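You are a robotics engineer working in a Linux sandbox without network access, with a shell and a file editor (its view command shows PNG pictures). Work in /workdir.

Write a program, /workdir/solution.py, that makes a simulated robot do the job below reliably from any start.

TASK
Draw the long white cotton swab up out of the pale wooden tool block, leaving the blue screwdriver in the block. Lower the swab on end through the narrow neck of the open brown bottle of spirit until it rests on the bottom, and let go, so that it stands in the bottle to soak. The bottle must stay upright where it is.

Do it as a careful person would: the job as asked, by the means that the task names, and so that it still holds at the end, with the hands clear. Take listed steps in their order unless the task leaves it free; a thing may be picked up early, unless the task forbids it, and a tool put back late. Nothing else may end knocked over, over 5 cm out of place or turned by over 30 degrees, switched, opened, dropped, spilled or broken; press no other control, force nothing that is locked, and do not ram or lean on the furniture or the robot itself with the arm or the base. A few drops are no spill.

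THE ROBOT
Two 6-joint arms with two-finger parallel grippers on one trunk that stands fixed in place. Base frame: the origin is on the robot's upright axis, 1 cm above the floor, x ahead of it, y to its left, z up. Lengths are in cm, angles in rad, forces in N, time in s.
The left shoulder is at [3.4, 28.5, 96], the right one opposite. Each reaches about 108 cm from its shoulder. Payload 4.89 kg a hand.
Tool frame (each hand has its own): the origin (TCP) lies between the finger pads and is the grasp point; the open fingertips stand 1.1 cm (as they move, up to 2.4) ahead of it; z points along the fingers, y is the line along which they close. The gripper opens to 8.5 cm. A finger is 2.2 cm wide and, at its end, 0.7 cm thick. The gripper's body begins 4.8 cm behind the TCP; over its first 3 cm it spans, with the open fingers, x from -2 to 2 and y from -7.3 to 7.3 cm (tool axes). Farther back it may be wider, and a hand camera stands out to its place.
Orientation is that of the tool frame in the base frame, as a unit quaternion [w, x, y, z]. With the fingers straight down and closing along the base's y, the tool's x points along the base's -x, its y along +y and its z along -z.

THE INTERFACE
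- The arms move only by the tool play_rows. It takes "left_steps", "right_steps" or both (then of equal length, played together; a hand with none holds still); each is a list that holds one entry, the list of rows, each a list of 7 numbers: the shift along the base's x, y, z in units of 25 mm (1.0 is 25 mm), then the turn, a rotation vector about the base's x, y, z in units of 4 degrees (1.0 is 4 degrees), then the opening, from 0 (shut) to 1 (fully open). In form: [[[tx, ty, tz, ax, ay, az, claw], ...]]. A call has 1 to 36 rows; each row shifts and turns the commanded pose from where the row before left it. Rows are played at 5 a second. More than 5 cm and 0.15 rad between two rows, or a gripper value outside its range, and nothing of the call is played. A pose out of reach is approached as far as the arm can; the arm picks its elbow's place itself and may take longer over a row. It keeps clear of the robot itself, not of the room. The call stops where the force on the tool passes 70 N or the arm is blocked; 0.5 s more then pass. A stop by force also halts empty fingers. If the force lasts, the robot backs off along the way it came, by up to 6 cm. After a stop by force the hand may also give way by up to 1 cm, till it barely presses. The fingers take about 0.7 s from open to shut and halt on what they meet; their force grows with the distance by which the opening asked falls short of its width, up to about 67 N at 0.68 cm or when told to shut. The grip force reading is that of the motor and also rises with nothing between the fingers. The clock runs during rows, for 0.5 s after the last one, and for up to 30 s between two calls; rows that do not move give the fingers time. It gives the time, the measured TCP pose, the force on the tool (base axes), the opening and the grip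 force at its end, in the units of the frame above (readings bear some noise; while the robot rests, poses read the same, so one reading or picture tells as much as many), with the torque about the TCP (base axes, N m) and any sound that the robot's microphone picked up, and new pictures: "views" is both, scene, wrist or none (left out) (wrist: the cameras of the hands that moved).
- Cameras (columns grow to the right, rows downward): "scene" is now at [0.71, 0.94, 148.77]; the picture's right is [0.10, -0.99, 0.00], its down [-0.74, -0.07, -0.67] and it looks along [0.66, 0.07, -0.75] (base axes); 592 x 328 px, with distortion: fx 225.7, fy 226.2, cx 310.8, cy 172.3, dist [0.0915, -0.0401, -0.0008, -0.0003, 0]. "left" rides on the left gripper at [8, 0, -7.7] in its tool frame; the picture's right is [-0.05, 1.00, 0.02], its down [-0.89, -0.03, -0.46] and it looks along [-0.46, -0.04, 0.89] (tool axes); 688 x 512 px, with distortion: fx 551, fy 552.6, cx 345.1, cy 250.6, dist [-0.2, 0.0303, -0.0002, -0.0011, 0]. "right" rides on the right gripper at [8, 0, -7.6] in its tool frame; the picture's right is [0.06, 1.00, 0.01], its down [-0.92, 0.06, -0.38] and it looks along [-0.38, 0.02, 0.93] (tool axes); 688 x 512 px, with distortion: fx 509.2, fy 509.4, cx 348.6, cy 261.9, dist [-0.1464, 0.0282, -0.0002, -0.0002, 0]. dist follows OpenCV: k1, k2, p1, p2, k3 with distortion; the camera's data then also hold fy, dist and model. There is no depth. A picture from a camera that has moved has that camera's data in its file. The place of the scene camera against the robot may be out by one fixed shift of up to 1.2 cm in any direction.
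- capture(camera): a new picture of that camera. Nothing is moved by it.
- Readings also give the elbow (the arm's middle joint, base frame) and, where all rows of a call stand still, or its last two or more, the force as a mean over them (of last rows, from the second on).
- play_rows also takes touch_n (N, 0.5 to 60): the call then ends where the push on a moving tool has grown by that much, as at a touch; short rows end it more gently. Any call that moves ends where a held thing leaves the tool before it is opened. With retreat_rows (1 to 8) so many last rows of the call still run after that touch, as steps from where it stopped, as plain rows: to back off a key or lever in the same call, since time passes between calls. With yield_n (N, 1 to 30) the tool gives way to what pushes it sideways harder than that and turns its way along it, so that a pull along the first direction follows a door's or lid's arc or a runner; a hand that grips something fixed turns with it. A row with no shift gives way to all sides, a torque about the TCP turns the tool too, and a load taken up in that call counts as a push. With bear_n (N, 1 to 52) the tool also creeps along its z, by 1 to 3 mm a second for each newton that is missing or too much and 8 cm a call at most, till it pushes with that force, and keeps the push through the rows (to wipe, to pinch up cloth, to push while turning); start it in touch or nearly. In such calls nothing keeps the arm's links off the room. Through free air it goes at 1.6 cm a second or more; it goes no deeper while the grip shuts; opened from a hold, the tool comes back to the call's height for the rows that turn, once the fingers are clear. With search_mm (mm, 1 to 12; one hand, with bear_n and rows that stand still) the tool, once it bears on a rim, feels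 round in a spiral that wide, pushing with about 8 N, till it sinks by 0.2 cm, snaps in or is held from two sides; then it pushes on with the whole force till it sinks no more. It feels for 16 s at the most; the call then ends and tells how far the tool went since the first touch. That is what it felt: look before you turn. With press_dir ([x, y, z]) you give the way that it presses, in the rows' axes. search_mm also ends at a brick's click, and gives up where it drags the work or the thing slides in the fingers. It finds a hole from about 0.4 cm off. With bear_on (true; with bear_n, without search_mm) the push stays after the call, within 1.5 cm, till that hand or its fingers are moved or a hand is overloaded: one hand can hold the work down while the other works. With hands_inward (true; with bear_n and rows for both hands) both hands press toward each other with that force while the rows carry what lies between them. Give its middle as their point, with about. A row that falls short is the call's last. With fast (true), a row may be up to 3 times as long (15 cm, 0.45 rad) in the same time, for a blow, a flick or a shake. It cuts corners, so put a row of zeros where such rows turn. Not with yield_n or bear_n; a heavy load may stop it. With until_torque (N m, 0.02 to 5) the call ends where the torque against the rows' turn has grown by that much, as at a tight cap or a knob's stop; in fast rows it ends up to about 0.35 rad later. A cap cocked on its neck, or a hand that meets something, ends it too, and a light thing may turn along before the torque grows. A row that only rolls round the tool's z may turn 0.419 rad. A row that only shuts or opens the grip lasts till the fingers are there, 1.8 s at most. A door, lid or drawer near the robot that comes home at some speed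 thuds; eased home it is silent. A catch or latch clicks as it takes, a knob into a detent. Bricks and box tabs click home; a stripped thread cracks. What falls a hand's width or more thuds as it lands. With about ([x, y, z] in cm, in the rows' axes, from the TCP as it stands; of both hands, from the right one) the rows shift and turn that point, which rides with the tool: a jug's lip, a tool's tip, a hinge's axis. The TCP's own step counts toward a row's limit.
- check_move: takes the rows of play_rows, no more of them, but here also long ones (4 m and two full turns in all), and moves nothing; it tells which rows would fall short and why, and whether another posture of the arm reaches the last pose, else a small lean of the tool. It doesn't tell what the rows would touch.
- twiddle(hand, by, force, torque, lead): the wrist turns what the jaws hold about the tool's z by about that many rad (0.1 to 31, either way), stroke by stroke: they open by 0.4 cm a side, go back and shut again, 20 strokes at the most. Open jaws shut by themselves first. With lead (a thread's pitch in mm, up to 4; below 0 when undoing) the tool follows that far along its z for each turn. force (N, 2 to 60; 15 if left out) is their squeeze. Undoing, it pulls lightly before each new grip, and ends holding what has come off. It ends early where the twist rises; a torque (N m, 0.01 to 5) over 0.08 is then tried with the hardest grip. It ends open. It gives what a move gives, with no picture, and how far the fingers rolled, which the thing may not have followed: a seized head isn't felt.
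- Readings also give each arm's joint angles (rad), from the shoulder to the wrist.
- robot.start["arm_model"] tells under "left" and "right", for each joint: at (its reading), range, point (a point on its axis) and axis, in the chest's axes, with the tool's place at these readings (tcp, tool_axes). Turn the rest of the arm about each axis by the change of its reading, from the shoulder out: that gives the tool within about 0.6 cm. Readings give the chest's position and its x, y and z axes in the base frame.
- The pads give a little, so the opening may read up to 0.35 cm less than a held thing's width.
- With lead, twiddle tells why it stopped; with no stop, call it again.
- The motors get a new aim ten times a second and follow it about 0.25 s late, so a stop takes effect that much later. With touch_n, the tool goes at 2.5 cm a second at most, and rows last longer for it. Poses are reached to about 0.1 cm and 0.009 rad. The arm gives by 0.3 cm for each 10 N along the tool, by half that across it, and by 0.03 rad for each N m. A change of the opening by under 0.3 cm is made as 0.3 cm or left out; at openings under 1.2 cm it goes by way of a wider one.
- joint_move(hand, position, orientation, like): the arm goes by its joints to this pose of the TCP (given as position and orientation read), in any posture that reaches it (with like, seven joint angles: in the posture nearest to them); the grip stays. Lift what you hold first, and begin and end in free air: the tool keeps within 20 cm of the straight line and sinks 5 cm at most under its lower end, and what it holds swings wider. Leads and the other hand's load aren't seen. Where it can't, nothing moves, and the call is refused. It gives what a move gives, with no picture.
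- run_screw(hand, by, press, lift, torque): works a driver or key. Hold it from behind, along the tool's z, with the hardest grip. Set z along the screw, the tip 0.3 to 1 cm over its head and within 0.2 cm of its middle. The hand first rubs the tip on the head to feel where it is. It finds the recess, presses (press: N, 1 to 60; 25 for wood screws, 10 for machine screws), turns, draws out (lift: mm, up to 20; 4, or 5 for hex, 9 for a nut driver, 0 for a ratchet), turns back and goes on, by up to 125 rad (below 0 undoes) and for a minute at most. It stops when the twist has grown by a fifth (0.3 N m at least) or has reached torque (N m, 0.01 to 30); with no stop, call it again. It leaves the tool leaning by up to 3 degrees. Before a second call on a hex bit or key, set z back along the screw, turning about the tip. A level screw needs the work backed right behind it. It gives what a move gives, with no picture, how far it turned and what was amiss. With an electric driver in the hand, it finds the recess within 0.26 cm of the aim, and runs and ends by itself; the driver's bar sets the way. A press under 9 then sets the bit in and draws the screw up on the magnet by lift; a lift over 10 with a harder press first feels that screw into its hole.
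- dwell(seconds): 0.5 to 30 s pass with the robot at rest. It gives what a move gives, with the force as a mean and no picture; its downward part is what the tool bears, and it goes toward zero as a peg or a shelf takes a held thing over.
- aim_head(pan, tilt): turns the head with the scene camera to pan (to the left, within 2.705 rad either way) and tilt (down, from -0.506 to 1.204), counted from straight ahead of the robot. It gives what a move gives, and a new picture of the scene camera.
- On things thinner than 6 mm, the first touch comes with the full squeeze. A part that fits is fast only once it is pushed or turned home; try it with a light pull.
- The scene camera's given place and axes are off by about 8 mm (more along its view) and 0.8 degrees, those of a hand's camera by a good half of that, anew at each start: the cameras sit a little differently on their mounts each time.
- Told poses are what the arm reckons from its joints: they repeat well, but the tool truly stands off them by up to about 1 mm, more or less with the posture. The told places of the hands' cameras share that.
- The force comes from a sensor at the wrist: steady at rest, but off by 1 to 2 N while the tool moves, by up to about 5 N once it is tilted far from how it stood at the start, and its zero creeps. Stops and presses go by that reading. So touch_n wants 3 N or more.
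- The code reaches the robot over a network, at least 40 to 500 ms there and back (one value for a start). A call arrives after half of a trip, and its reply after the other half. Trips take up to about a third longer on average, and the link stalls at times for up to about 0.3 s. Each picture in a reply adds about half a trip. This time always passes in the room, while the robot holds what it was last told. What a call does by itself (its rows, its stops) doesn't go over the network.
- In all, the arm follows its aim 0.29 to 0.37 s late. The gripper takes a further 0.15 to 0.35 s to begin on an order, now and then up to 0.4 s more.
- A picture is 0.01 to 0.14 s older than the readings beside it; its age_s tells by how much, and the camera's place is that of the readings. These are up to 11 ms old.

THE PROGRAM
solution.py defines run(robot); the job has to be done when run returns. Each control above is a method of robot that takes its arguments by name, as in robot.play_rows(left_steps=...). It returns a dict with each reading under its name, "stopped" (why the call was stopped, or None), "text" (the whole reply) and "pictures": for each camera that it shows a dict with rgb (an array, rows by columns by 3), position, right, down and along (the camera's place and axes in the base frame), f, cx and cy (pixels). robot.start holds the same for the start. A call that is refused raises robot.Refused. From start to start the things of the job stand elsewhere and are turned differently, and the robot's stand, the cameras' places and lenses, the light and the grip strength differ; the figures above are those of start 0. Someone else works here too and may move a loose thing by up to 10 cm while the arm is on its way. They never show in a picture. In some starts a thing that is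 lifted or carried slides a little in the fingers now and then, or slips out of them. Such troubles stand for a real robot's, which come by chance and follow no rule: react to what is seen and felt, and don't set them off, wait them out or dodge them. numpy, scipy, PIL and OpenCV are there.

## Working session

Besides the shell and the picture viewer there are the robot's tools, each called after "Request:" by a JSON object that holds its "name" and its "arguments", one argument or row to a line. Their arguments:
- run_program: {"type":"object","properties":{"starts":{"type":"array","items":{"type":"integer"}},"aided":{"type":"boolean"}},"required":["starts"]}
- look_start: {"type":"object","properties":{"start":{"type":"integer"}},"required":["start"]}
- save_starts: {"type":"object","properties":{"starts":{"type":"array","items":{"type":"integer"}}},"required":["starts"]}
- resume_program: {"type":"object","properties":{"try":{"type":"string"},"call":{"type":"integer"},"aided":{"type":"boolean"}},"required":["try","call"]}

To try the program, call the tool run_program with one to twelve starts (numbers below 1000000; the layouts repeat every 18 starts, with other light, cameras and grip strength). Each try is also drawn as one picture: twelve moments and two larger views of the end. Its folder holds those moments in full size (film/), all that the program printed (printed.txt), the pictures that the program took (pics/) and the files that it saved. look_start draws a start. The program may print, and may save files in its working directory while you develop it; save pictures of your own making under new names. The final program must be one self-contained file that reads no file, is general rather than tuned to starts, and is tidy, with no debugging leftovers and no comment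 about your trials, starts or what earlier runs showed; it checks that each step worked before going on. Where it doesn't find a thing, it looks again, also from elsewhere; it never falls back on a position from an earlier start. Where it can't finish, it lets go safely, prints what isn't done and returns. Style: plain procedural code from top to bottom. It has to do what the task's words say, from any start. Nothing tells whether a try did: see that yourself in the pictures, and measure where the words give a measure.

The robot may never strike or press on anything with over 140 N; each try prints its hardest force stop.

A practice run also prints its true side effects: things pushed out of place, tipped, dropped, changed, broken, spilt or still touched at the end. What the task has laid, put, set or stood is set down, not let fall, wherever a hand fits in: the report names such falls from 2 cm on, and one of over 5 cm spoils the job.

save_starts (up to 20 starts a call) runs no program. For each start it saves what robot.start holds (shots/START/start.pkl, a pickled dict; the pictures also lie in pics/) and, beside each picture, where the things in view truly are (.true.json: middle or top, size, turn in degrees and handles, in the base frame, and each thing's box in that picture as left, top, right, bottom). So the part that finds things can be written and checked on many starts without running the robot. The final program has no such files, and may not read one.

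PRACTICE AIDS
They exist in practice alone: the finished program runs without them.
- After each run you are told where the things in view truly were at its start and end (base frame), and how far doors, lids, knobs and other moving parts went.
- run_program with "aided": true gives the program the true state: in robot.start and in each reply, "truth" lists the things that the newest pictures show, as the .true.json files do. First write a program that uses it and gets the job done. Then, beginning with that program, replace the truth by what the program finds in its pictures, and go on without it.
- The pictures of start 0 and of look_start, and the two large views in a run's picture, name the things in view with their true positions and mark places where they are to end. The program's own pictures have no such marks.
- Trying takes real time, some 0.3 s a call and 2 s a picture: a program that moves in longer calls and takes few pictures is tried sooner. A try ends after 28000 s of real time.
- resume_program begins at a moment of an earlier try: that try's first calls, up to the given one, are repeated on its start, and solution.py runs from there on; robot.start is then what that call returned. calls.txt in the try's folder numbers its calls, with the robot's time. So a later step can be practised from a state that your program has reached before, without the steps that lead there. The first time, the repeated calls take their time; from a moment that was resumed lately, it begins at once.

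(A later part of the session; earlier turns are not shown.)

```bash
cd /workdir && cat src/25_calib.py src/30_map.py src/40_bottle.py
```

```text
def pad_outline(view):
    """Points round the pale side face of each finger pad, their inward normals, and which lie on its ends."""
    inner, outer, tip = view.opening / 2 + 0.155, view.opening / 2 + 0.675, finger_reach(view.opening)
    edges = [(inner, z, 1, 0) for z in np.linspace(tip - 3.6, tip - 0.6, 6)]
    edges += [(outer, z, -1, 0) for z in np.linspace(tip - 3.6, tip - 1.5, 4)]
    edges += [(y, z, 0, 1.5) for y in np.linspace(inner + 0.08, outer - 0.08, 4) for z in (tip - 0.32, tip - 3.76)]
    y, z, across, along = np.array([(side * y, z, side * a, b) for y, z, a, b in edges for side in (-1, 1)]).T
    position, axes = view.pose
    points = position + np.column_stack([np.full_like(y, 1.1), y, z]) @ axes.T
    return points, np.column_stack([0 * y, across, along]) @ axes.T, along > 0


def camera_error(views):
    """The shift that makes a camera see the pads of its own fingers where they are."""
    shift = np.zeros(3)
    for span, count, gap in ((1.1, 23, 0.15), (0.35, 17, 0.07), (0.06, 9, 0.03)):
        shifts = shift + np.array(list(product(np.linspace(-span, span, count), repeat=3))) * [1, 1, 2]
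        scores = 0
        for view in views:
            points, normals, ends = pad_outline(view)
            points = points - (shifts @ view.axes.T)[:, None]
            inside, outside = (sample(view.tone, project(view, points + sign * gap * normals)) for sign in (1, -1))
            step = (inside - outside) * (np.minimum(inside, outside) > BLACK)
            scores += np.tanh(np.where(ends, np.abs(step).mean(-1), step.mean(-1)) / 0.4).mean(-1)
        shift = shifts[scores.argmax()]
    return shift if scores.max() > 0.3 * len(views) else np.zeros(3)


# ---------------------------------------------------------------- the table and what stands on it

def stereo_points(views):
    """Surface points in the first view, from matching it with the others over level planes."""
    first = views[0]
    rows, columns = first.sight.shape
    pixels = np.stack(np.meshgrid(np.arange(0, columns, 2.0), np.arange(0, rows, 2.0)), -1)
    directions = rays(first, pixels)
    greys = [blur(view.tone.mean(-1), 0.7) for view in views]

    def local(image):
        return cv2.blur(image, (7, 7))

    own = sample(greys[0], pixels).astype(float)
    own_mean = local(own)
    own_spread = local(own * own) - own_mean ** 2 + 2e-5
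    nearness = np.linspace(1 / 400, 1 / 18, 120)
    scores = np.zeros((len(nearness),) + own.shape, np.float32)
    for score, near in zip(scores, nearness):
        points = at_height(first, directions, first.position[2] - 1 / near)
        for view, grey in zip(views[1:], greys[1:]):
            other = sample(grey, project(view, points)).astype(float)
            mean = local(other)
            spread = local(other * other) - mean ** 2 + 2e-5
            match = (local(own * other) - own_mean * mean) / (0.5 * (own_spread + spread))
            score += (match - 2 * np.abs(mean - own_mean)) / (len(views) - 1)
    best = scores.argmax(0).clip(1, len(nearness) - 2)
    before, peak, after = (np.take_along_axis(scores, best[None] + k, 0)[0] for k in (-1, 0, 1))
    rival = np.where(np.abs(np.arange(len(nearness))[:, None, None] - best) > 5, scores, -1).max(0)
    good = (peak > 0.7) & (1 - rival > 1.6 * (1 - peak) + 0.02) & (sample(first.sight, pixels) > 0.5)
    planes = np.where(good & (directions[..., 2] < -0.2), best, 0).astype(np.int16)
    cv2.filterSpeckles(planes, 0, 60, 1)
    fine = best + np.clip(0.5 * (after - before) / np.maximum(2 * peak - before - after, 1e-6), -1, 1)
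    near = np.interp(fine, np.arange(len(nearness)), nearness)
    points = at_height(first, directions, first.position[2] - 1 / near)[planes > 1]
    return points[np.linalg.norm(points - first.position, axis=1) < 92]


def table_height(points, guess):
    """The height, within 20 cm of the guess, at which most points lie."""
    heights = points[np.abs(points[:, 2] - guess) < 20, 2]
    if len(heights) < 500:
        return None
    counts, edges = np.histogram(heights, np.arange(guess - 20, guess + 20, 0.25))
    peak = edges[ndimage.gaussian_filter1d(counts.astype(float), 2).argmax()]
    return np.median(heights[np.abs(heights - peak) < 1.5])


def obstacle_columns(points, table):
    """x, y and top of each square centimetre on which something stands."""
    raised = points[points[:, 2] > table + 2]
    cells, cell_of = np.unique(np.rint(raised[:, :2]), axis=0, return_inverse=True)
    columns = [[0.0, 0.0, 0.0]]
    for index, cell in enumerate(cells):
        heights = np.sort(raised[cell_of.ravel() == index, 2])
        if len(heights) >= 3:
            columns.append([*cell, heights[-2]])
    return np.array(columns)


def cut_down(columns, centre, radius, top):
    """The columns, with those around centre no higher than top."""
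    near = np.linalg.norm(columns[:, :2] - centre[:2], axis=1) < radius
    return np.column_stack([columns[:, :2], np.where(near, np.minimum(columns[:, 2], top), columns[:, 2])])


def gap_to_columns(spheres, columns):
    aside = np.maximum(cdist(spheres[:, :2], columns[:, :2]) - 0.5, 0)
    above = np.maximum(spheres[:, 2:3] - columns[:, 2], 0)
    return (np.sqrt((aside ** 2 + above ** 2).min(1)) - spheres[:, 3]).min()


def gap_between(spheres, others):
    return (cdist(spheres[:, :3], others[:, :3]) - spheres[:, 3:] - others[:, 3]).min()


def rod(a, b, radius, count):
    """Spheres (x, y, z, radius) from a to b."""
    return np.column_stack([np.linspace(a, b, count), np.full(count, radius)])


# ---------------------------------------------------------------- seeing the bottle

BOTTLE_HEIGHT = 12.6
# Radius over depth below the mouth, both as fractions of the bottle's height.
BOTTLE_DEPTH = [0.0, 0.14, 0.141, 0.165, 0.166, 0.18, 0.345, 1.0]
BOTTLE_RADIUS = [0.089, 0.089, 0.118, 0.118, 0.089, 0.095, 0.196, 0.196]


def bottle_outline(eye):
    """Outline points and outward normals of a bottle of height 1 with its mouth at the origin."""
    depths = np.union1d(np.linspace(0, 1, 51), BOTTLE_DEPTH)
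    radii = np.interp(depths, BOTTLE_DEPTH, BOTTLE_RADIUS)
    toward = unit(eye * [1, 1, 0])
    sideways = np.cross(UP, toward)
    spots = []
    for depth in np.r_[0.01:0.13:0.02, 0.2:0.5:0.025, 0.5:0.97:0.06]:
        lower, radius, upper = np.interp(depth + np.array([0.005, 0, -0.005]), BOTTLE_DEPTH, BOTTLE_RADIUS)
        cosine = (radius + (upper - lower) / 0.01 * (eye[2] + depth)) / (eye @ toward)
        if abs(cosine) < 1:
            spots += [(depth, radius, sign * np.arccos(cosine)) for sign in (-1, 1)]
    for depth, count in ((0.0, 28), (BOTTLE_DEPTH[2], 28), (BOTTLE_DEPTH[6], 28), (1.0, 20)):
        radius = np.interp(depth, BOTTLE_DEPTH, BOTTLE_RADIUS)
        spots += [(depth, radius, angle) for angle in np.arange(count) * 2 * np.pi / count]
    depth, radius, angle = np.array(spots).T
    outward = np.outer(np.cos(angle), toward) + np.outer(np.sin(angle), sideways)
    points = outward * radius[:, None] - np.outer(depth, UP)
    share = (eye[2] + depths) / (eye[2] + depth[:, None])
    crossing = eye[:2] + share[..., None] * (points - eye)[:, None, :2]
    free = (np.linalg.norm(crossing, axis=-1) - radii).min(1) > -0.004
    normals = unit(np.cross(np.cross(UP, outward), points - eye))
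    normals *= np.sign((normals * outward).sum(1))[:, None]
    return points[free], normals[free]


def fit_bottle(view, mouth, height):
    """The mouth's place that lays the outline on the picture's edges, and the share that then fits."""
    share = 0.0
    for reach in (6, 4, 2):
        points, normals = bottle_outline((view.position - mouth) / height)
        points = points * height
        pixels = project(view, mouth + points)
        across = unit(project(view, mouth + points + 0.05 * normals) - pixels)
        offsets = np.arange(-reach - 1, reach + 1.01, 0.25)
        probes = pixels[:, None] + offsets[:, None] * across[:, None]
        seen = sample(view.sight, probes).min(1) > 0.99
        if seen.sum() < 20:
            return mouth, 0.0
        colours = np.exp(sample(view.tone, probes[seen]))
        step = (colours[:, 8:] - colours[:, :-8]) / colours.mean(1, keepdims=True)
        glass = points[seen, 2] > -0.5 * height
        edge = np.where(glass[:, None], step[..., 1:].mean(-1), np.abs(step).mean(-1))
        found = pixels[seen] + offsets[4:-4][edge.argmax(1), None] * across[seen]
        weight = np.clip(edge.max(1) / 0.15, 0, 1) * np.where(glass, 1, 0.5)

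        def misfit(place):
            return ((project(view, place + points[seen]) - found) * across[seen]).sum(1)

        mouth = least_squares(lambda place: np.r_[weight * misfit(place), 0.5 * (place - mouth)],
                              mouth, loss="cauchy", f_scale=0.7).x
        slack = 0.6 + 0.04 * view.focal[0] / np.linalg.norm(mouth - view.position)
        share = np.mean(((np.abs(misfit(mouth)) < slack) & (edge.max(1) > 0.06))[glass])
    return mouth, share


def bottles_in(view, table):
    """Amber bottles that stand on the table in one picture, each with its mouth, height and fit."""
    rows, columns = view.sight.shape
    pixels = np.stack(np.meshgrid(np.arange(0, columns, 3.0), np.arange(0, rows, 3.0)), -1)
    mouths = at_height(view, rays(view, pixels), table + BOTTLE_HEIGHT)
    cool = np.where(view.sight > 0, blur(view.tone[..., 1:].mean(-1), 1.0), 0)
    scores = np.zeros(pixels.shape[:2])
    for row, column in product(range(0, scores.shape[0], 16), range(0, scores.shape[1], 16)):
        tile = np.s_[row:row + 16, column:column + 16]
        eye = view.position - mouths[tile].mean((0, 1))
        if np.linalg.norm(eye) > 110:
            continue
        points, normals = bottle_outline(eye / BOTTLE_HEIGHT)
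        glass = points[:, 2] > -0.5
        points, normals = mouths[tile][:, :, None] + points[glass] * BOTTLE_HEIGHT, normals[glass]
        outside, inside = (sample(cool, project(view, points + gap * normals)) for gap in (0.4, -0.4))
        scores[tile] = (np.tanh((outside - inside) / 0.25) * (np.minimum(outside, inside) > BLACK)).mean(-1)
    peaks = (scores == ndimage.maximum_filter(scores, 11)) & (scores > 0.4)
    found = []
    for mouth in mouths[peaks][np.argsort(-scores[peaks])[:5]]:
        mouth, share = fit_bottle(view, mouth, BOTTLE_HEIGHT)
        neck = mouth + np.array(list(product((-0.6, 0, 0.6), (-0.6, 0, 0.6), (0, -0.6))))
        amber = np.median(sample(view.tone, project(view, neck)) @ [1, 0, -1])
        scale = (table - view.position[2]) / (mouth[2] - BOTTLE_HEIGHT - view.position[2])
        if share > 0.68 and amber > 0.8 and 0.75 < scale < 1.25:
            found.append(SimpleNamespace(view=view, mouth=view.position + scale * (mouth - view.position),
                                         height=scale * BOTTLE_HEIGHT, share=share))
    return found


def mouth_near(view, mouth, height):
    """Where this picture shows the mouth that is expected at mouth, or None."""
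    spacing = 0.15 + 0.008 * np.linalg.norm(mouth - view.position)
    fits = [fit_bottle(view, mouth + view.axes[:, :2] @ offset, height)
            for offset in product((0, -spacing, spacing), repeat=2)]
    found, share = max(fits, key=lambda fit: fit[1])
    return found if share > 0.55 else None
```

```bash
cd /workdir && cat src/50_swab.py src/60_arms.py
```

```text
# ---------------------------------------------------------------- seeing the swab

HEAD_MIDDLE = 0.6       # from the swab's cotton end to where the cotton is thickest
HEAD_RADIUS = 0.23
STICK_RADIUS = 0.12


def white_heads(view, height):
    """Pixels and scores of small white blobs that could be an upright cotton head at about this height."""
    white = np.ascontiguousarray(view.tone.min(-1))
    distance = np.linalg.norm(at_height(view, view.axes[:, 2], height) - view.position)
    size = max(0.8, 0.7 * HEAD_RADIUS * view.focal[0] / distance)
    response = (blur(white, size) - blur(white, 2.5 * size)) * view.sight
    pixels = np.argwhere((response == ndimage.maximum_filter(response, 5)) & (response > 0.02))[:, ::-1]
    if not len(pixels):
        return np.zeros((0, 2)), np.zeros(0)
    directions = rays(view, pixels)
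    centres = view.position + directions * (view.position[2] - height) / np.maximum(-directions[:, 2:], 0.3)
    side = unit(np.cross(UP, directions))
    onward = np.cross(directions, side)
    inside = [0.15 * UP, -0.3 * UP, 0.1 * side, -0.1 * side]
    outside = [k * UP + sign * 0.6 * side for k in (0.3, -0.2, -0.8) for sign in (-1, 1)]
    beyond = [HEAD_MIDDLE * UP + 0.55 * onward + k * side for k in (-0.3, -0.15, 0, 0.15, 0.3)]
    inside, outside, beyond = (np.sort([sample(white, project(view, centres + offset)) for offset in offsets], 0)
                               for offsets in (inside, outside, beyond))
    scores = inside[1] - np.maximum(outside[-2], beyond[-1])
    tint = np.ptp(sample(view.tone, pixels), axis=-1)
    good = (scores > 0.06) & (tint < 0.5) & (sample(white, pixels) > np.median(white))
    return pixels[good].astype(float), np.tanh(scores[good] / 0.3)


def head_places(views, heights):
    """Places at the given heights where several views agree on a white head, the likeliest first."""
    spots = [white_heads(view, np.mean(heights)) for view in views]
    places = []
    for view, (pixels, _) in zip(views, spots):
        for pixel in pixels:
            points = at_height(view, rays(view, pixel), heights)
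            support = []
            for other, (other_pixels, scores) in zip(views, spots):
                apart = np.linalg.norm(project(other, points)[:, None] - other_pixels, axis=-1)
                slack = 2.5 if other.arm is view.arm else 11.0
                support.append((scores * np.exp(-(apart / slack) ** 2)).max(1, initial=0))
            support = np.array(support)
            best = support.sum(0).argmax()
            if (support[:, best] > 0.15).sum() >= 3:
                places.append((support[:, best].sum(), points[best]))
    distinct = []
    for score, point in sorted(places, key=lambda place: -place[0]):
        if all(np.linalg.norm(point - other) > 2 for _, other in distinct):
            distinct.append((score, point))
    return distinct


def ridges(tones):
    """How clearly, up to 1, the middle two of four strips of tones stand out against the outer two."""
    a, b, c, d = ndimage.gaussian_filter1d(tones, 1.2, axis=1)
    ab, bc, cd, ad = (np.linalg.norm(step, axis=-1) for step in (a - b, b - c, c - d, a - d))
    return np.tanh(np.minimum(np.sqrt(ab * cd), (ab + bc + cd - ad) / 2) / 0.35)


def stick_line(view, top, axis, length, slack, backdrop=None):
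    """The stick that runs down from about top, against axis, as one picture shows it.

    slack is how far to the side it may be at the top and after length. Lines that the view backdrop shows
    as well do not count. The result has the plane through camera and stick (normal), its clarity from
    0 to 1, and a point on the ray to its lower end, if that is in sight.
    """
    side = unit(np.cross(axis, top - view.position))
    grain = 0.04
    along = np.arange(-1.0, length + 4.0, 0.1)
    half = int((max(slack) * 1.5 + 0.6) / grain)
    spine = top - np.outer(along, axis)
    pixel = np.linalg.norm(spine - view.position, axis=1)[:, None, None] / view.focal[0]
    strip = spine[:, None] + np.outer(np.arange(-half, half + 1) * grain, side)
    near, far = np.maximum(STICK_RADIUS - 1.3 * pixel, 0), STICK_RADIUS + 1.7 * pixel
    probes = np.array([strip + offset * side for offset in (-far, -near, near, far)])
    pixels = project(view, probes)
    seen = sample(view.sight, pixels).min(0) > 0.99
    tones = sample(view.tone, pixels)
    ridge = ridges(tones) * seen
    if backdrop is not None:
        ridge = np.minimum(ridge, ridges(tones - sample(backdrop.tone, project(backdrop, probes))))

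    def columns(at_top, at_end, places):
        offsets = at_top + (at_end - at_top) * places / length
        return np.rint(offsets / grain + half).astype(int).clip(0, 2 * half)

    rows = np.flatnonzero((along > 1.9) & (along < length))
    lines = np.array(list(product(*(np.arange(-room, room + 0.01, grain) for room in slack))))
    sums = ridge[rows, columns(lines[:, :1], lines[:, 1:], along[rows])].sum(1)
    close = (sums >= 0.9 * sums.max()) & (np.abs(lines - lines[sums.argmax()]).max(1) < 0.3)
    at_top, at_end = lines[close].mean(0)
    line = spine + np.outer(at_top + (at_end - at_top) * along / length, side)
    on_line = np.arange(len(along)), columns(at_top, at_end, along)
    ridge, seen = ridge[on_line], seen[on_line]
    stick = SimpleNamespace(view=view, normal=unit(np.cross(line[0] - view.position, line[-1] - line[0])),
                            clarity=ridge[rows].sum() / max(seen[rows].sum(), 25), end=None)
    last = rows[0] + np.cumsum(ridge[rows[0]:] - 0.5 * stick.clarity).argmax()
    if last + 6 < len(along) and seen[last:last + 6].all():
        stick.end = line[last]
    return stick


def standing_swab(views, points, table):
    """The cotton end of a swab that stands free above something low, such as the block, or None."""
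    found = [(1.0, None)]
    for support, head in head_places(views, table + np.arange(11, 19, 0.25)):
        apart, height = np.linalg.norm(points[:, :2] - head[:2], axis=1), points[:, 2] - table
        crowd = (apart > 2.2) & (apart < 5.5) & (points[:, 2] > head[2] - 1)
        under = height[apart < 3]
        if 12.5 < head[2] - table < 18 and crowd.sum() < 40 and len(under) > 30 and np.median(under) > 2.5:
            top = head + HEAD_MIDDLE * UP
            clarity = sorted(stick_line(view, top, UP, 8, (0.6, 2.0)).clarity for view in views)[-2]
            found.append((support * clarity ** 2, top))
    return max(found, key=lambda entry: entry[0])[1]


def head_fits(view, tops, axis):
    """How well, up to 1, the picture shows a white cotton head that ends at each of tops."""
    gaze = tops.mean((0, 1)) - view.position
    side = unit(np.cross(axis, gaze))
    onward = np.cross(unit(gaze), side)
    gap = max(0.07, 1.3 * np.linalg.norm(gaze) / view.focal[0])
    cap = [np.cos(angle) * onward + np.sin(angle) * side for angle in np.linspace(-1.1, 1.1, 5)]
    outline = [(0.17 * (normal - axis), normal) for normal in cap]
    outline += [(sign * radius * side - depth * axis, sign * side) for sign in (-1, 1)
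                for depth, radius in ((0.3, 0.2), (HEAD_MIDDLE, HEAD_RADIUS), (0.9, 0.22), (1.2, 0.19))]
    inside, outside = (np.array([sample(view.tone, project(view, tops + point + sign * gap * normal))
                                 for point, normal in outline]) for sign in (-1, 1))
    edges = np.tanh((inside.min(-1) - outside.min(-1)) / 0.2) * (outside.min(-1) > BLACK)
    return edges.mean(0) - np.maximum(np.ptp(inside, axis=-1) - 0.3, 0).mean(0)


def heads_near(view, top, axis, slack):
    """Score, end and axis of each cotton head that this picture may show within slack of top."""
    steps = np.arange(-slack, slack + 0.01, 0.06)
    offsets = np.stack(np.meshgrid(steps, steps), -1) @ view.axes[:, :2].T
    side = unit(np.cross(axis, top - view.position))
    axes = [unit(axis + lean * side) for lean in (-0.13, 0, 0.13)]
    fits = np.array([head_fits(view, top + offsets, each) for each in axes])
    scores = fits.max(0)
    peaks = np.argwhere((scores == ndimage.maximum_filter(scores, 9)) & (scores > 0.6))
    return [(scores[i, j], top + offsets[i, j], axes[fits[:, i, j].argmax()]) for i, j in peaks]


def top_near(view, expected):
    """Where this picture shows the end of a cotton head on a stick, close to where it is expected, or None."""
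    found = [(0.2, None)]
    for score, top, axis in heads_near(view, expected, UP, 2.7):
        clarity = stick_line(view, top, axis, 10, (0.12, 1.8)).clarity
        found.append((score * clarity / (1 + 0.15 * np.sum((top - expected) ** 2)), top))
    return max(found, key=lambda entry: entry[0])[1]


def swab_between(views, lines):
    """The swab, if three of the sight lines agree on its top and three of the pictures on its axis."""
    for three in combinations(lines, 3):
        top, misfit = meeting_point(three)
        if misfit > 0.15:
            continue
        sticks = [stick_line(view, top, UP, 10, (0.16, 2.2)) for view in views]
        choices = combinations([stick for stick in sticks if stick.clarity > 0.2], 3)
        for chosen in sorted(choices, key=lambda choice: -sum(stick.clarity for stick in choice)):
            _, spread, directions = np.linalg.svd([stick.normal for stick in chosen])
            if spread[2] < 0.035 * spread[1]:
                return SimpleNamespace(top=top, axis=directions[2] * np.sign(directions[2, 2]))
    return None


# ---------------------------------------------------------------- the arms

def describe_arm(start, hand):
    """Link lengths and camera mount of one arm, and what the program keeps track of for it."""
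    model = start["arm_model"][hand]
    points, axes = np.array(model["point"]), np.array(model["axis"])
    flat = points - np.outer((points - points[0]) @ axes[1], axes[1])
    position, tool = pose_of(start, hand)
    camera = start["pictures"][hand]
    gaze = tool.T @ camera["along"]
    return SimpleNamespace(
        hand=hand, base=points[0] + start["chest position"],
        upper=np.linalg.norm(flat[3] - flat[0]), fore=np.linalg.norm(flat[4] - flat[3]),
        side=(points[6] - points[0]) @ axes[1], wrist=abs((points[6] - points[5]) @ axes[5]),
        tool=abs((model["tcp"] - points[5]) @ axes[6]),
        eye=tool.T @ (camera["position"] - position), pitch=np.arctan2(-gaze[0], gaze[2]),
        camera_error=np.zeros(3), claw=1.0, held=None)


def arm_shape(arm, pose):
    """Spheres that cover the arm, its hand and a held swab in this pose, and the reach left to spare."""
    position, axes = pose
    centre = position - arm.tool * axes[:, 2]
    span = max(np.linalg.norm((centre - arm.base)[:2]), abs(arm.side))
    across = heading(azimuth_of(centre - arm.base) - np.arcsin(arm.side / span) + np.pi / 2)
    link = unit(np.cross(axes[:, 2], across))
    knuckle = centre - arm.wrist * link
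    wrist = knuckle - arm.side * across
    stretch = np.linalg.norm(wrist - arm.base)
    spare = min(arm.upper + arm.fore - 1.2 - stretch, stretch - 25, span - 25)
    if abs(axes[:, 2] @ across) > 0.85 or axes[:, 0] @ link > 0.93:
        spare = -1.0
    rise = np.arccos(np.clip((arm.upper ** 2 + stretch ** 2 - arm.fore ** 2) / (2 * arm.upper * stretch), -1, 1))
    elbow = arm.base + arm.upper * turn(-rise * across) @ unit(wrist - arm.base)
    half = 4.25 * arm.claw
    finger = np.array([[0, half + 0.3, finger_reach(2 * half) - 1.2, 1.2], [0, half + 0.9, -1.4, 1.5],
                       [0, 2.4 + 0.7 * half, -4.0, 2.2], [0, 4.2 + 0.2 * half, -6.5, 2.3]])
    hand = [finger, finger * [1, -1, 1, 1], [[*arm.eye, 3.0], [5, 0, -10, 3.2], [0, 0, -8, 3.6]]]
    if arm.held is not None:
        hand.append(rod(*arm.held, 0.3, 10))
    hand = np.concatenate(hand)
    hand[:, :3] = position + hand[:, :3] @ axes.T
    return np.concatenate([
        hand, rod(position - 12 * axes[:, 2], centre - 2 * axes[:, 2], 4.6, 5),
        rod(centre, knuckle - 2 * link, 4.6, 4), rod(knuckle, wrist + 0.2 * (wrist - knuckle), 4.6, 5),
        rod(wrist, elbow, 5.0, 10)]), spare


def current(job, arm):
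    return pose_of(job.reading, arm.hand)


def partner(job, arm):
    return next(other for other in job.arms if other is not arm)


def holder(job):
    return next((arm for arm in job.arms if arm.held is not None), None)


def partner_shape(job, arm):
    other = partner(job, arm)
    return arm_shape(other, current(job, other))[0]


def held_ends(arm, pose):
    """Where the upper and the lower end of the held swab are with the tool in this pose."""
    return pose[0] + arm.held @ pose[1].T


def room_at(job, arm, poses, others=None):
    """The least gap to the things on the table and to other spheres, and the least reach to spare."""
    shapes = [arm_shape(arm, pose) for pose in poses]
    spare = min(spare for _, spare in shapes)
    if spare < 0:
        return -np.inf, spare
    spheres = np.concatenate([spheres for spheres, _ in shapes])
    gap = gap_to_columns(spheres, job.columns)
    return (gap if others is None else min(gap, gap_between(spheres, others) - 3)), spare


def holds_something(job, arm):
    return 0.03 < job.reading[arm.hand + "_opening"] < 0.8


def play(job, moves, step=3.0, **options):
    """Moves each (arm, pose) of moves on a straight line, by step cm a row. Tells whether all arrived."""
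    changes = [pose_change(current(job, arm), pose) for arm, pose in moves]
    count = int(max(max(np.linalg.norm(shift), 25 * np.linalg.norm(rotvec)) for shift, rotvec in changes) / step) + 1
    for done in range(0, count, 34):
        steps = {}
        for (arm, _), (shift, rotvec) in zip(moves, changes):
            row = np.r_[shift / count / 2.5, np.degrees(rotvec) / count / 4, arm.claw].tolist()
            steps[arm.hand + "_steps"] = [[row] * min(34, count - done) + [[0] * 6 + [arm.claw]] * 2]
        job.reading = job.robot.play_rows(**steps, **options)
        if holder(job) is not None and not holds_something(job, holder(job)):
            holder(job).held = None
            raise Setback("the swab slipped out of the fingers")
        if job.reading["stopped"]:
            return False
    return all(np.linalg.norm(current(job, arm)[0] - pose[0]) < 0.6 for arm, pose in moves)


def set_claw(job, arm, claw):
    arm.claw = claw
    job.reading = job.robot.play_rows(**{arm.hand + "_steps": [[[0] * 6 + [claw]] * 4]})


def route(job, arm, goal):
    """Poses that lead to the goal within reach, clear of the things on the table and of the other arm."""
    start = current(job, arm)
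    others = partner_shape(job, arm)
    tightest_end = min(room_at(job, arm, [pose], others)[0] for pose in (start, goal))
    middle = (start[0] + goal[0]) / 2, turn(pose_change(start, goal)[1] / 2) @ start[1]
    outward = heading(azimuth_of(middle[0] - arm.base))
    level = max(start[0][2], goal[0][2])
    ways = [[goal]]
    for lift, back, aside in product((0, 4, 8, 13, 18), (0, 6, 13, 22, 32), (0, -14, 14)):
        first, between, last = (shifted(pose, (level + lift - pose[0][2]) * UP - back * outward)
                                for pose in (start, middle, goal))
        between = shifted(between, aside * np.cross(UP, outward))
        ways += [[between, goal], [first, between, goal], [between, last, goal], [first, between, last, goal]]
    ways.sort(key=lambda way: sum(np.linalg.norm(b[0] - a[0]) + 1 for a, b in zip([start] + way, way)))
    best, best_gap = None, min(1.0, max(tightest_end, -1) - 0.3)
    for way in ways:
        gap = np.inf
        for a, b in zip([start] + way, way):
            gap = min(gap, room_at(job, arm, poses_between(a, b, 2.0), others)[0])
            if gap <= best_gap:
                break
        if gap > best_gap:
            best, best_gap = way, gap
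            if gap >= min(3.5, max(tightest_end, 0) - 0.3):
                break
    return best


def travel(job, arm, goal, views="none"):
    """Takes the hand to the goal through free air."""
    way = route(job, arm, goal)
    if way is None:
        raise Setback(f"there is no free way for the {arm.hand} hand")
    for pose in way:
        step = 3.0 if arm.held is None else 2.0
        if not play(job, [(arm, pose)], step, views=views if pose is goal else "none"):
            raise Setback(f"the {arm.hand} hand was held up on its way")


def park(job, arm):
    """Draws the hand up and back to its own side."""
    azimuth = job.bearing + np.sign(arm.base[1]) * 0.05
    position = arm.base * [1, 1, 0] + 50 * heading(azimuth) + arm.side * heading(azimuth + np.pi / 2)
    travel(job, arm, (position + (job.table + 44) * UP, tool_axes(azimuth, 0.15)))


# ---------------------------------------------------------------- aiming the hands' cameras

def look_pose(arm, eye, target):
    """The tool's pose with which its camera looks from eye at target."""
    gaze = target - eye
    axes = tool_axes(azimuth_of(gaze), np.arctan2(np.hypot(*gaze[:2]), -gaze[2]) - arm.pitch)
    return eye - axes @ arm.eye, axes


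def viewpoints(job, arm, target, distances, others):
    """Free poses from which the camera looks at target; merit rates distance, slant, room and a clear sight."""
    ahead = azimuth_of(target - arm.base)
    screens = cut_down(job.columns, target, 4.5, 0)
    found = []
    for swing, slant, distance in product(np.linspace(-0.7, 0.7, 11), np.linspace(0.45, 1.2, 6), distances):
        if distance * np.sin(slant) * abs(np.sin(swing)) > 22:
            continue
        eye = target + distance * (np.cos(slant) * UP - np.sin(slant) * heading(ahead + swing))
        past_swab = 0 if arm.held is None else 0.05 * UP - np.copysign(0.2, swing) * heading(ahead + swing + np.pi / 2)
        pose = look_pose(arm, eye, target + distance * (0.08 * UP + past_swab))
        gap, spare = room_at(job, arm, [pose], others)
        if gap > 2.5 and spare > 0.5 and (arm.held is None or held_ends(arm, pose)[1, 2] > job.mouth[2] + 2):
            sight = rod(eye, target - 2 * UP, 0.0, 30)
            clear = min(gap_to_columns(sight, screens), gap_between(sight[:18], others), 2)
            merit = 2 * clear + min(gap, 6) / 6 - abs(slant - 0.95) - 1.5 * np.log(distance)
            found.append(SimpleNamespace(pose=pose, azimuth=ahead + swing, slant=slant, merit=merit))
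    return found


def views_around(job, arm, target, distances):
    """Yields up to eight pictures of target, each from a direction well apart from those before it."""
    options = viewpoints(job, arm, target, distances, partner_shape(job, arm))
    angles = np.array([(option.azimuth, 0.8 * option.slant) for option in options])
    merits = np.array([option.merit for option in options])
    taken = []
    for _ in options[:8]:
        apart = cdist(angles, angles[taken] if taken else [angles.mean(0)]).min(1)
        taken.append(np.argmax(merits + 3 * np.minimum(apart, 0.9)))
        merits[taken] = -np.inf
        travel(job, arm, options[taken[-1]].pose, views="wrist")
        yield make_view(arm, job.reading)


def look(job, arms):
    """A picture from each of these hands, taken at rest."""
    play(job, [(arm, current(job, arm)) for arm in arms], views="wrist")
    return [make_view(arm, job.reading) for arm in arms]


def calibrate_cameras(job):
    """Finds how each camera sits on its hand from the sight of the open and the half shut fingers."""
    for arm in job.arms:
        arm.claw = 0.35
    for view in look(job, job.arms):
        view.arm.camera_error = camera_error([make_view(view.arm, job.robot.start), view])
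```

```bash
cd /workdir && cat src/70_steps.py
```

```text
# ---------------------------------------------------------------- looking the table over

def stereo_views(job, focus):
    """Three pictures of the table around focus from each hand, taken a few centimetres apart."""
    ahead = heading(azimuth_of(focus))
    poses = []
    for arm in job.arms:
        aside = np.sign(arm.base[1]) * np.cross(UP, ahead)
        eye, target = focus - 41 * ahead + 18 * aside + 52 * UP, focus + 5 * aside
        home = arm.base * [1, 1, 0] + 45 * heading(azimuth_of(focus - arm.base)) + (focus[2] + 46) * UP
        options = (look_pose(arm, place, target) for place in np.linspace(eye, home, 30))
        poses.append(next((pose for pose in options if arm_shape(arm, pose)[1] > 3), look_pose(arm, home, target)))
    order = 1 if azimuth_of(focus) > azimuth_of(sum(current(job, arm)[0] for arm in job.arms)) else -1
    views = {}
    for arm, pose in list(zip(job.arms, poses))[::order]:
        travel(job, arm, pose, views="wrist")
        views[arm.hand] = [make_view(arm, job.reading)]
    for axis in (0, 1):
        moves = [(arm, shifted(pose, 4 * views[arm.hand][0].axes[:, axis] * (-1 if axis else np.sign(arm.base[1]))))
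                 for arm, pose in zip(job.arms, poses)]
        play(job, moves, step=1.5, views="wrist")
        for arm in job.arms:
            views[arm.hand].append(make_view(arm, job.reading))
    return [views[arm.hand] for arm in job.arms]


def note_bottle(job, mouth):
    """Records where the bottle's mouth is, and its body among the obstacles."""
    if job.mouth is not None:
        job.columns = cut_down(job.columns, job.mouth, 4.5, 0)
    job.mouth = mouth
    body = [mouth + 2 * heading(angle) - 4.5 * UP for angle in np.arange(0, 6.2, 0.5)]
    job.columns = np.concatenate([cut_down(job.columns, mouth, 4.5, 0), body, [mouth]])


def survey(job):
    """Maps the table and finds the bottle and, unless it is held, the swab, looking farther afield if need be."""
    for arm in job.arms:
        arm.claw = 1.0 if arm.held is None else 0.0
    ahead = heading(job.bearing)
    foci = [(92 + far) * ahead + aside * np.cross(UP, ahead)
            for far, aside in ((0, 0), (4, -26), (-4, 16), (-14, -8), (10, -8))]
    points, sightings, swab, visited = np.zeros((0, 3)), [], None, []
    while foci and len(visited) < 6:
        visited.append(foci.pop(0))
        triples = stereo_views(job, visited[-1] + job.table * UP)
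        views = sum(triples, [])
        points = np.concatenate([points] + [stereo_points(triple) for triple in triples])
        job.table = table_height(points, job.table) or job.table
        job.columns, job.mouth = obstacle_columns(points, job.table), None
        seen = [bottle for view in views for bottle in bottles_in(view, job.table)]
        groups = [[b for b in seen if np.linalg.norm(b.mouth - a.mouth) < 2.5] for a in seen]
        if any(len(group) > 1 for group in groups):
            sightings = max(groups, key=lambda group: sum(bottle.share for bottle in group))
        top = None if holder(job) else standing_swab(views, points, job.table)
        if top is not None:
            swab = SimpleNamespace(top=top, axis=UP)
        if sightings:
            note_bottle(job, np.median([bottle.mouth for bottle in sightings], axis=0))
            job.bottle_height = np.median([bottle.height for bottle in sightings])
        if sightings and (swab or holder(job)):
            places = np.array([job.mouth, swab.top] if swab else [job.mouth]) * [1, 1, 0]
            foci = [place for place in places if cdist([place], visited).min() > 30]
            if not foci:
                job.bearing = azimuth_of(places.sum(0))
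                return swab
    raise Setback("the swab was not found" if sightings else "the bottle was not found")


# ---------------------------------------------------------------- taking the swab

HOVER = 2.5             # height of the swab's lower end over the mouth before it goes in
CLAW_AROUND_SWAB = 0.4


def end_hold(tilt, length):
    """The hold of a swab whose upper end is gripped near the fingertips, with the fingers at tilt to it."""
    axis = tool_axes(0, tilt).T @ UP
    top = np.array([-0.35, 0.0, 1.4]) + HEAD_MIDDLE * axis
    return np.array([top, top - length * axis])


def hold_pose(held, end, axis, azimuth):
    """The tool's pose that puts the held swab's lower end at end, with the swab along axis."""
    level = tool_axes(0, 0)
    axes = turn_between(UP, axis) @ turn(azimuth * UP) @ turn_between(level @ unit(held[0] - held[1]), UP) @ level
    return end - axes @ held[1], axes


def best_azimuth(job, arm, held, stations):
    """Merit and azimuth of the best way to turn the hand while the swab passes stations (end, axis)."""
    ahead = azimuth_of(stations[0][0] - arm.base)
    bare = SimpleNamespace(**{**vars(arm), "held": None, "claw": CLAW_AROUND_SWAB})
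    around = SimpleNamespace(columns=cut_down(job.columns, stations[0][0], 4.0, job.table + 4))
    options = [(-np.inf, ahead)]
    for swing in np.linspace(-0.9, 0.9, 13):
        gap, spare = room_at(around, bare, [hold_pose(held, *station, ahead + swing) for station in stations])
        if gap > 0.5:
            options.append((2 * np.log(min(gap, 4.5)) + 0.12 * min(spare, 9) - 0.5 * swing ** 2, ahead + swing))
    return max(options)


def best_hold(job, arm, stations):
    """The hold and azimuth with which this hand has the most room while the swab passes the stations."""
    plans = []
    for tilt in np.radians(np.arange(20, 61, 5)):
        held = end_hold(tilt, job.length)
        merit, azimuth = best_azimuth(job, arm, held, stations)
        plans.append(SimpleNamespace(merit=merit - 1.5 * tilt ** 2, held=held, azimuth=azimuth, stations=stations))
    return max(plans, key=lambda plan: plan.merit)


def bottle_stations(job):
    """The swab over the bottle and in it."""
    return [(job.mouth + (HOVER + 0.5) * UP, UP), (job.mouth - job.bottle_height * UP, UP)]


def block_stations(job, swab):
    """The swab's place with the hand still above it, at the grip, set upright and drawn out."""
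    foot = swab.top - job.length * swab.axis
    upright = foot + 1.7 * (swab.axis - UP) + 0.4 * UP
    return [(foot + 5 * swab.axis, swab.axis), (foot, swab.axis), (upright, UP), (upright + 14 * UP, UP)]


def note_length(job, swab):
    """Records the length of the swab, whose hole ends a little above the table."""
    job.length = (swab.top[2] - job.table - 0.5) / swab.axis[2]


def choose_worker(job, swab):
    """The arm with the most room both at the block and at the bottle."""
    note_length(job, swab)
    places = block_stations(job, swab), bottle_stations(job)
    merits = [sum(best_hold(job, arm, stations).merit for stations in places) for arm in job.arms]
    if max(merits) == -np.inf:
        raise Setback("neither hand has room to take the swab to the bottle")
    return job.arms[np.argmax(merits)]


def measure_swab(job, arm, expected):
    """The swab's cotton end and axis from close pictures, taken from three sides or more."""
    views, lines = [], []
    for view in views_around(job, arm, expected - 4 * UP, (23, 27, 32, 38)):
        views.append(view)
        top = top_near(view, expected)
        if top is not None:
            lines.append((view.position, top))
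        swab = swab_between(views, lines)
        if swab:
            return swab
        if len(views) > 2 * len(lines) + 3:
            break
    raise Setback("the swab was not seen clearly from close by")


def still_there(view, swab):
    """Tells whether the picture shows the swab's head or its stick where they were measured."""
    heads = heads_near(view, swab.top, swab.axis, 0.6)
    return bool(heads) or stick_line(view, swab.top, swab.axis, 10, (0.2, 0.3)).clarity > 0.5


def close_on_swab(job, arm, grip):
    """Moves the open fingers from where they wait to the pose grip and shuts them on the swab."""
    job.way_out = arm, current(job, arm)
    if not play(job, [(arm, grip)], step=0.5, touch_n=6):
        raise Setback("the fingers met something beside the swab")
    set_claw(job, arm, 0.0)
    if not holds_something(job, arm):
        raise Setback("the fingers missed the swab")


def take_swab(job, arm, swab):
    """Grips the swab by its cotton head and draws it up out of the block."""
    note_length(job, swab)
    job.pick = best_hold(job, arm, block_stations(job, swab))
    if job.pick.merit == -np.inf:
        raise Setback("there is no room for the hand at the block")
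    above, grip, upright, raised = (hold_pose(job.pick.held, *each, job.pick.azimuth) for each in job.pick.stations)
    arm.claw = CLAW_AROUND_SWAB
    travel(job, arm, above, views="wrist")
    if not still_there(make_view(arm, job.reading), swab):
        raise Setback("the swab is no longer where it was seen")
    job.columns = cut_down(job.columns, swab.top, 3.5, job.table + 4)
    close_on_swab(job, arm, grip)
    arm.held, job.cotton_down = job.pick.held, False
    if not (play(job, [(arm, upright)], step=0.6) and play(job, [(arm, raised)], step=1.0)):
        raise Setback("the swab did not come free")
    job.way_out = None


# ---------------------------------------------------------------- turning it over

def measure_hold(job, arm, views, mouths):
    """Fits the held swab's ends and the bottle's mouth to both pictures. Tells whether both show the swab."""
    position, axes = current(job, arm)
    ends = held_ends(arm, (position, axes))
    length = np.linalg.norm(ends[0] - ends[1])
    bare = min(length - 1.5, ends[0, 2] - job.mouth[2] - 1)
    expected = ends[0], (ends[0] - ends[1]) / length, bare
    sticks = [stick_line(view, *expected, (0.25, 0.05 * bare)) if view.arm is arm
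              else stick_line(view, *expected, (1.8, 0.3 * bare), job.backdrop) for view in views]
    if min(stick.clarity for stick in sticks) < 0.2:
        return False

    def misfit(unknowns):
        shifts = unknowns.reshape(5, 3)
        top, end, mouth = np.vstack([ends, job.mouth]) + shifts[:3]
        errors = [shifts[0] / 0.35, shifts[1] / 3, shifts[2] / 0.2, [(np.linalg.norm(top - end) - length) / 0.3]]
        for stick, seen_mouth, shift in zip(sticks, mouths, shifts[3:]):
            eye = stick.view.position
            errors += [shift / (0.008 * np.linalg.norm(top - eye)), ([top, end] - eye - shift) @ stick.normal / 0.05]
            if stick.end is not None and not job.cotton_down:
                errors.append(np.arctan(np.cross(end - eye - shift, unit(stick.end - eye)) / 0.3))
            if seen_mouth is not None:
                errors.append(np.cross(mouth - eye - shift, unit(seen_mouth - eye)) / 0.07)
        return np.concatenate(errors)

    shifts = least_squares(misfit, np.zeros(15)).x.reshape(5, 3)
    arm.held = arm.held + shifts[:2] @ axes
    job.mouth = job.mouth + shifts[2]
    return True


def pose_onto(held, ends, axes):
    """The pose, turned as little as may be from axes, in which a swab with these ends lies as in the hold."""
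    axes = turn_between(axes @ unit(held[0] - held[1]), unit(ends[0] - ends[1])) @ axes
    return ends[0] - axes @ held[0], axes


def pass_swab(job, giver, offer, held, axes):
    """The giver brings the swab to the pose offer. The other hand, turned much like axes, takes it with this hold."""
    taker = partner(job, giver)
    taker.claw = 0.55
    travel(job, taker, drawn_back(pose_onto(held, held_ends(giver, offer), axes), 9))
    job.backdrop = look(job, [taker])[0]
    travel(job, giver, offer)
    if not measure_hold(job, giver, look(job, job.arms), [None, None]):
        raise Setback("the swab was not seen between the hands")
    ends = held_ends(giver, current(job, giver))
    grip = pose_onto(held, ends, axes)
    play(job, [(taker, drawn_back(grip, 4))], step=1.5)
    close_on_swab(job, taker, grip)
    giver.held, taker.held, job.way_out = None, (ends - grip[0]) @ grip[1], None
    set_claw(job, giver, CLAW_AROUND_SWAB)
    play(job, [(giver, drawn_back(current(job, giver), 9))], step=1.5)


def meeting_place(job):
    """A place between the robot and the work that is high enough for both hands to move freely."""
    place = 64 * heading(job.bearing / 2)
    tops = job.columns[np.linalg.norm(job.columns[:, :2] - 0.85 * place[:2], axis=1) < 28, 2]
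    return place + (job.table + 20 + np.clip(tops.max(initial=0) - job.table, 12, 26)) * UP


def turn_over(job, arm):
    """The other hand takes the swab crosswise, rolls it half a turn and gives it back by its bare end."""
    helper, middle = partner(job, arm), meeting_place(job)
    azimuth, across = (job.bearing / 2 - np.sign(each.base[1]) * np.pi / 4 for each in (arm, helper))
    axis, level = unit(UP + 0.5 * heading(azimuth)), unit(heading(azimuth) - 0.5 * UP)
    end = middle - job.length / 2 * axis
    before, halfway, after = (np.column_stack([cotton, np.cross(heading(across), cotton), heading(across)])
                              for cotton in (axis, level, -axis))
    if not job.cotton_down:
        crosswise = np.outer([0.56, -0.44], [job.length, 0, 0]) + [0, 0, 0.9]
        pass_swab(job, arm, hold_pose(arm.held, end, axis, azimuth), crosswise, before)
        helper.held, job.cotton_down = helper.held[::-1], True
        travel(job, helper, drawn_back((middle, halfway), 4))
    if helper.held is not None:
        held = best_hold(job, arm, bottle_stations(job)).held
        offer = middle - after @ helper.held.mean(0), after
        pass_swab(job, helper, offer, held, hold_pose(held, end, axis, azimuth)[1])


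# ---------------------------------------------------------------- standing it in the bottle

def measure_bottle(job, arm):
    """Finds the bottle's mouth anew in close pictures, taken from two sides."""
    for _ in range(2):
        seen = []
        for view in views_around(job, arm, job.mouth - 2 * UP, (26, 30, 35, 42)):
            for bottle in bottles_in(view, job.mouth[2] - job.bottle_height):
                for earlier in seen:
                    mouth, misfit = meeting_point([(each.view.position, each.mouth) for each in (earlier, bottle)])
                    cosine = unit(mouth - view.position) @ unit(mouth - earlier.view.position)
                    if cosine < 0.975 and misfit < 0.25 and np.linalg.norm(mouth - bottle.mouth) < 2.5:
                        note_bottle(job, mouth)
                        return
                seen.append(bottle)
        if not seen:
            break
        note_bottle(job, seen[-1].mouth)
    raise Setback("the bottle was not seen clearly from close by")


def post_watcher(job, arm, azimuth, shunned):
    """Sets the free hand's camera to watch the bottle from the side, away from shunned places.

    The swab waits a little beside the mouth, so that the camera first sees what lies behind its place.
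    """
    watcher = partner(job, arm)
    poses = [hold_pose(arm.held, *station, azimuth) for station in bottle_stations(job)]
    others = np.concatenate([arm_shape(arm, pose)[0] for pose in poses])
    options = viewpoints(job, watcher, job.mouth + 2 * UP, (30, 35, 41, 48, 56, 65, 75, 85, 95), others)
    if not options:
        raise Setback("the free hand cannot get a sight of the bottle")
    best = max(options, key=lambda option: option.merit + 3 * min(abs(option.azimuth - azimuth), 1.1)
               - sum(np.exp(-np.linalg.norm(option.pose[0] - place) / 8) for place in shunned))
    beside = [shifted(poses[0], offset * best.pose[1][:, 1]) for offset in (-2.5, 2.5)]
    travel(job, arm, max(beside, key=lambda pose: min(*room_at(job, arm, [pose]), 3)
                         - 0.1 * np.linalg.norm(pose[0] - current(job, arm)[0])))
    travel(job, watcher, best.pose)
    job.backdrop = look(job, [watcher])[0]


def off_centre(job, arm):
    """How far beside the middle of the mouth the line of the held swab passes."""
    top, end = held_ends(arm, current(job, arm))
    return np.linalg.norm(np.cross(job.mouth - end, unit(top - end)))


def centre_over_mouth(job, arm, azimuth):
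    """Brings the swab upright over the mouth. Tells whether the pictures confirm that it is there."""
    for _ in range(4):
        travel(job, arm, hold_pose(arm.held, job.mouth + HOVER * UP, UP, azimuth))
        views = look(job, job.arms)
        mouths = [mouth_near(view, job.mouth, job.bottle_height) for view in views]
        moved = all(mouth is None for mouth in mouths) and any(bottles_in(view, job.table) for view in views)
        if moved or not measure_hold(job, arm, views, mouths):
            return False
        top = held_ends(arm, current(job, arm))[0]
        if off_centre(job, arm) < 0.5 and np.linalg.norm((top - job.mouth)[:2]) < 1.2:
            return True
    return False


def enter_neck(job, arm, azimuth):
    """Lowers the swab's end through the neck. Tells whether it went in; if not, it is raised again."""
    over = hold_pose(arm.held, job.mouth + HOVER * UP, UP, azimuth)
    job.way_out = arm, over
    play(job, [(arm, shifted(over, -1.0 * UP))], step=0.5)
    if play(job, [(arm, shifted(over, -(HOVER + 0.55 * job.bottle_height) * UP))], step=0.3, touch_n=4):
        views = look(job, job.arms)
        mouths = [mouth_near(view, job.mouth, job.bottle_height) for view in views]
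        if any(mouth is not None for mouth in mouths) and measure_hold(job, arm, views, mouths):
            if off_centre(job, arm) < 0.95:
                return True
    play(job, [(arm, over)], step=1.0)
    job.way_out = None
    return False


def lower_to_bottom(job, arm):
    """Lowers the swab, at the last very slowly, until it is felt to bear on the bottom."""
    position, axes = current(job, arm)
    free = job.reading[arm.hand + "_ft_force"][2]
    bottom = job.mouth[2] - 0.968 * job.bottle_height
    down = held_ends(arm, (position, axes))[1, 2] - bottom
    fingers = min((position + axes @ [x, 0, finger_reach(0)])[2] for x in (-1.1, 1.1)) - job.mouth[2]
    deepest = min(down + 1.5, fingers + 0.2)
    for depth, step in ((down - 1.0, 0.25), (deepest, 0.08), (deepest, 0.08)):
        play(job, [(arm, (position - depth * UP, axes))], step=step, touch_n=3)
        push = job.reading[arm.hand + "_ft_force"][2] - free
        if push > 1.5:
            break
    left = held_ends(arm, current(job, arm))[1, 2] - bottom
    if left > (2.0 if push > 1.5 else 0.7):
        raise Setback("the swab did not reach the bottom")


def let_go(job, arm):
    """Opens the fingers and lifts them off the swab."""
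    pose = current(job, arm)
    top = held_ends(arm, pose)[0]
    arm.held = job.way_out = None
    set_claw(job, arm, 0.5)
    play(job, [(arm, shifted(pose, 7 * UP))], step=1.0)
    job.columns = np.concatenate([job.columns, [top]])


def stands_in_bottle(job):
    """Tells whether the watching camera shows the bottle in its place, with a stick out of its mouth."""
    view = look(job, [job.backdrop.arm])[0]
    mouth = mouth_near(view, job.mouth, job.bottle_height)
    return mouth is not None and stick_line(view, mouth + 4.3 * UP, UP, 4.5, (1.7, 1.1), job.backdrop).clarity > 0.3


def put_back(job, arm):
    """Lowers the held swab where it was taken from, feeling for its hole, and lets go."""
    park(job, partner(job, arm))
    upright, raised = (hold_pose(arm.held, *station, job.pick.azimuth) for station in job.pick.stations[2:])
    travel(job, arm, raised)
    offsets = sorted(product(np.linspace(-1, 1, 7), (0, -0.3, 0.3), [0]), key=lambda o: abs(o[0]) + 2.5 * abs(o[1]))
    for offset in offsets @ turn(job.pick.azimuth * UP).T:
        play(job, [(arm, shifted(upright, offset + 4.2 * UP))], step=1.0)
        if play(job, [(arm, shifted(upright, offset + 0.5 * UP))], step=0.15, touch_n=3):
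            break
    let_go(job, arm)


def stand_in_bottle(job, arm):
    """Leads the held swab through the neck, sets it on the bottom and checks that it stays there."""
    watcher, shunned = partner(job, arm), []
    watcher.claw = 1.0
    for _ in range(4):
        merit, azimuth = best_azimuth(job, arm, arm.held, bottle_stations(job))
        if merit == -np.inf:
            raise Setback("there is no room for the hand over the bottle")
        post_watcher(job, arm, azimuth, shunned)
        if centre_over_mouth(job, arm, azimuth) and enter_neck(job, arm, azimuth):
            break
        shunned.append(current(job, watcher)[0])
        park(job, watcher)
        measure_bottle(job, arm)
    else:
        raise Setback("the swab could not be led into the neck")
    lower_to_bottom(job, arm)
    let_go(job, arm)
    if not stands_in_bottle(job):
        raise Setback("the swab was not seen standing in the bottle")


# ---------------------------------------------------------------- the job

def back_off(job):
    """After a setback, takes the hand out of any tight place."""
    if job.way_out is not None:
        arm, pose = job.way_out
        job.way_out = None
        if arm.held is None:
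            set_claw(job, arm, CLAW_AROUND_SWAB)
        play(job, [(arm, pose)], step=1.0)


def soak_swab(job):
    """One attempt at the whole job, from whatever state the last one left."""
    back_off(job)
    if job.backdrop and not holder(job) and stands_in_bottle(job):
        return
    job.backdrop = None
    swab = survey(job)
    if swab:
        job.worker = choose_worker(job, swab)
    park(job, partner(job, job.worker))
    measure_bottle(job, job.worker)
    if swab:
        take_swab(job, job.worker, measure_swab(job, job.worker, swab.top))
    turn_over(job, job.worker)
    stand_in_bottle(job, job.worker)


def succeeds(job, step, *arguments):
    try:
        step(job, *arguments)
    except (Setback, job.robot.Refused) as setback:
        print(f"Setback: {setback}.")
        return False
    return True


def run(robot):
    arms = [describe_arm(robot.start, hand) for hand in HANDS]
    middle = np.mean([pose_of(robot.start, hand)[0] for hand in HANDS], axis=0)
    job = SimpleNamespace(robot=robot, reading=robot.start, arms=arms, bearing=azimuth_of(middle),
                          table=middle[2] - 29, columns=np.zeros((1, 3)), mouth=None, bottle_height=None,
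                          length=None, worker=None, pick=None, cotton_down=False, way_out=None, backdrop=None)
    play(job, [(arm, shifted(current(job, arm), (middle[2] + 12 - current(job, arm)[0][2]) * UP)) for arm in arms])
    calibrate_cameras(job)
    done = any(succeeds(job, soak_swab) for _ in range(5))
    succeeds(job, back_off)
    if holder(job):
        succeeds(job, put_back, holder(job))
    for arm in arms:
        succeeds(job, park, arm)
    print("The swab stands in the bottle." if done else "Not done: the swab does not stand in the bottle.")
```

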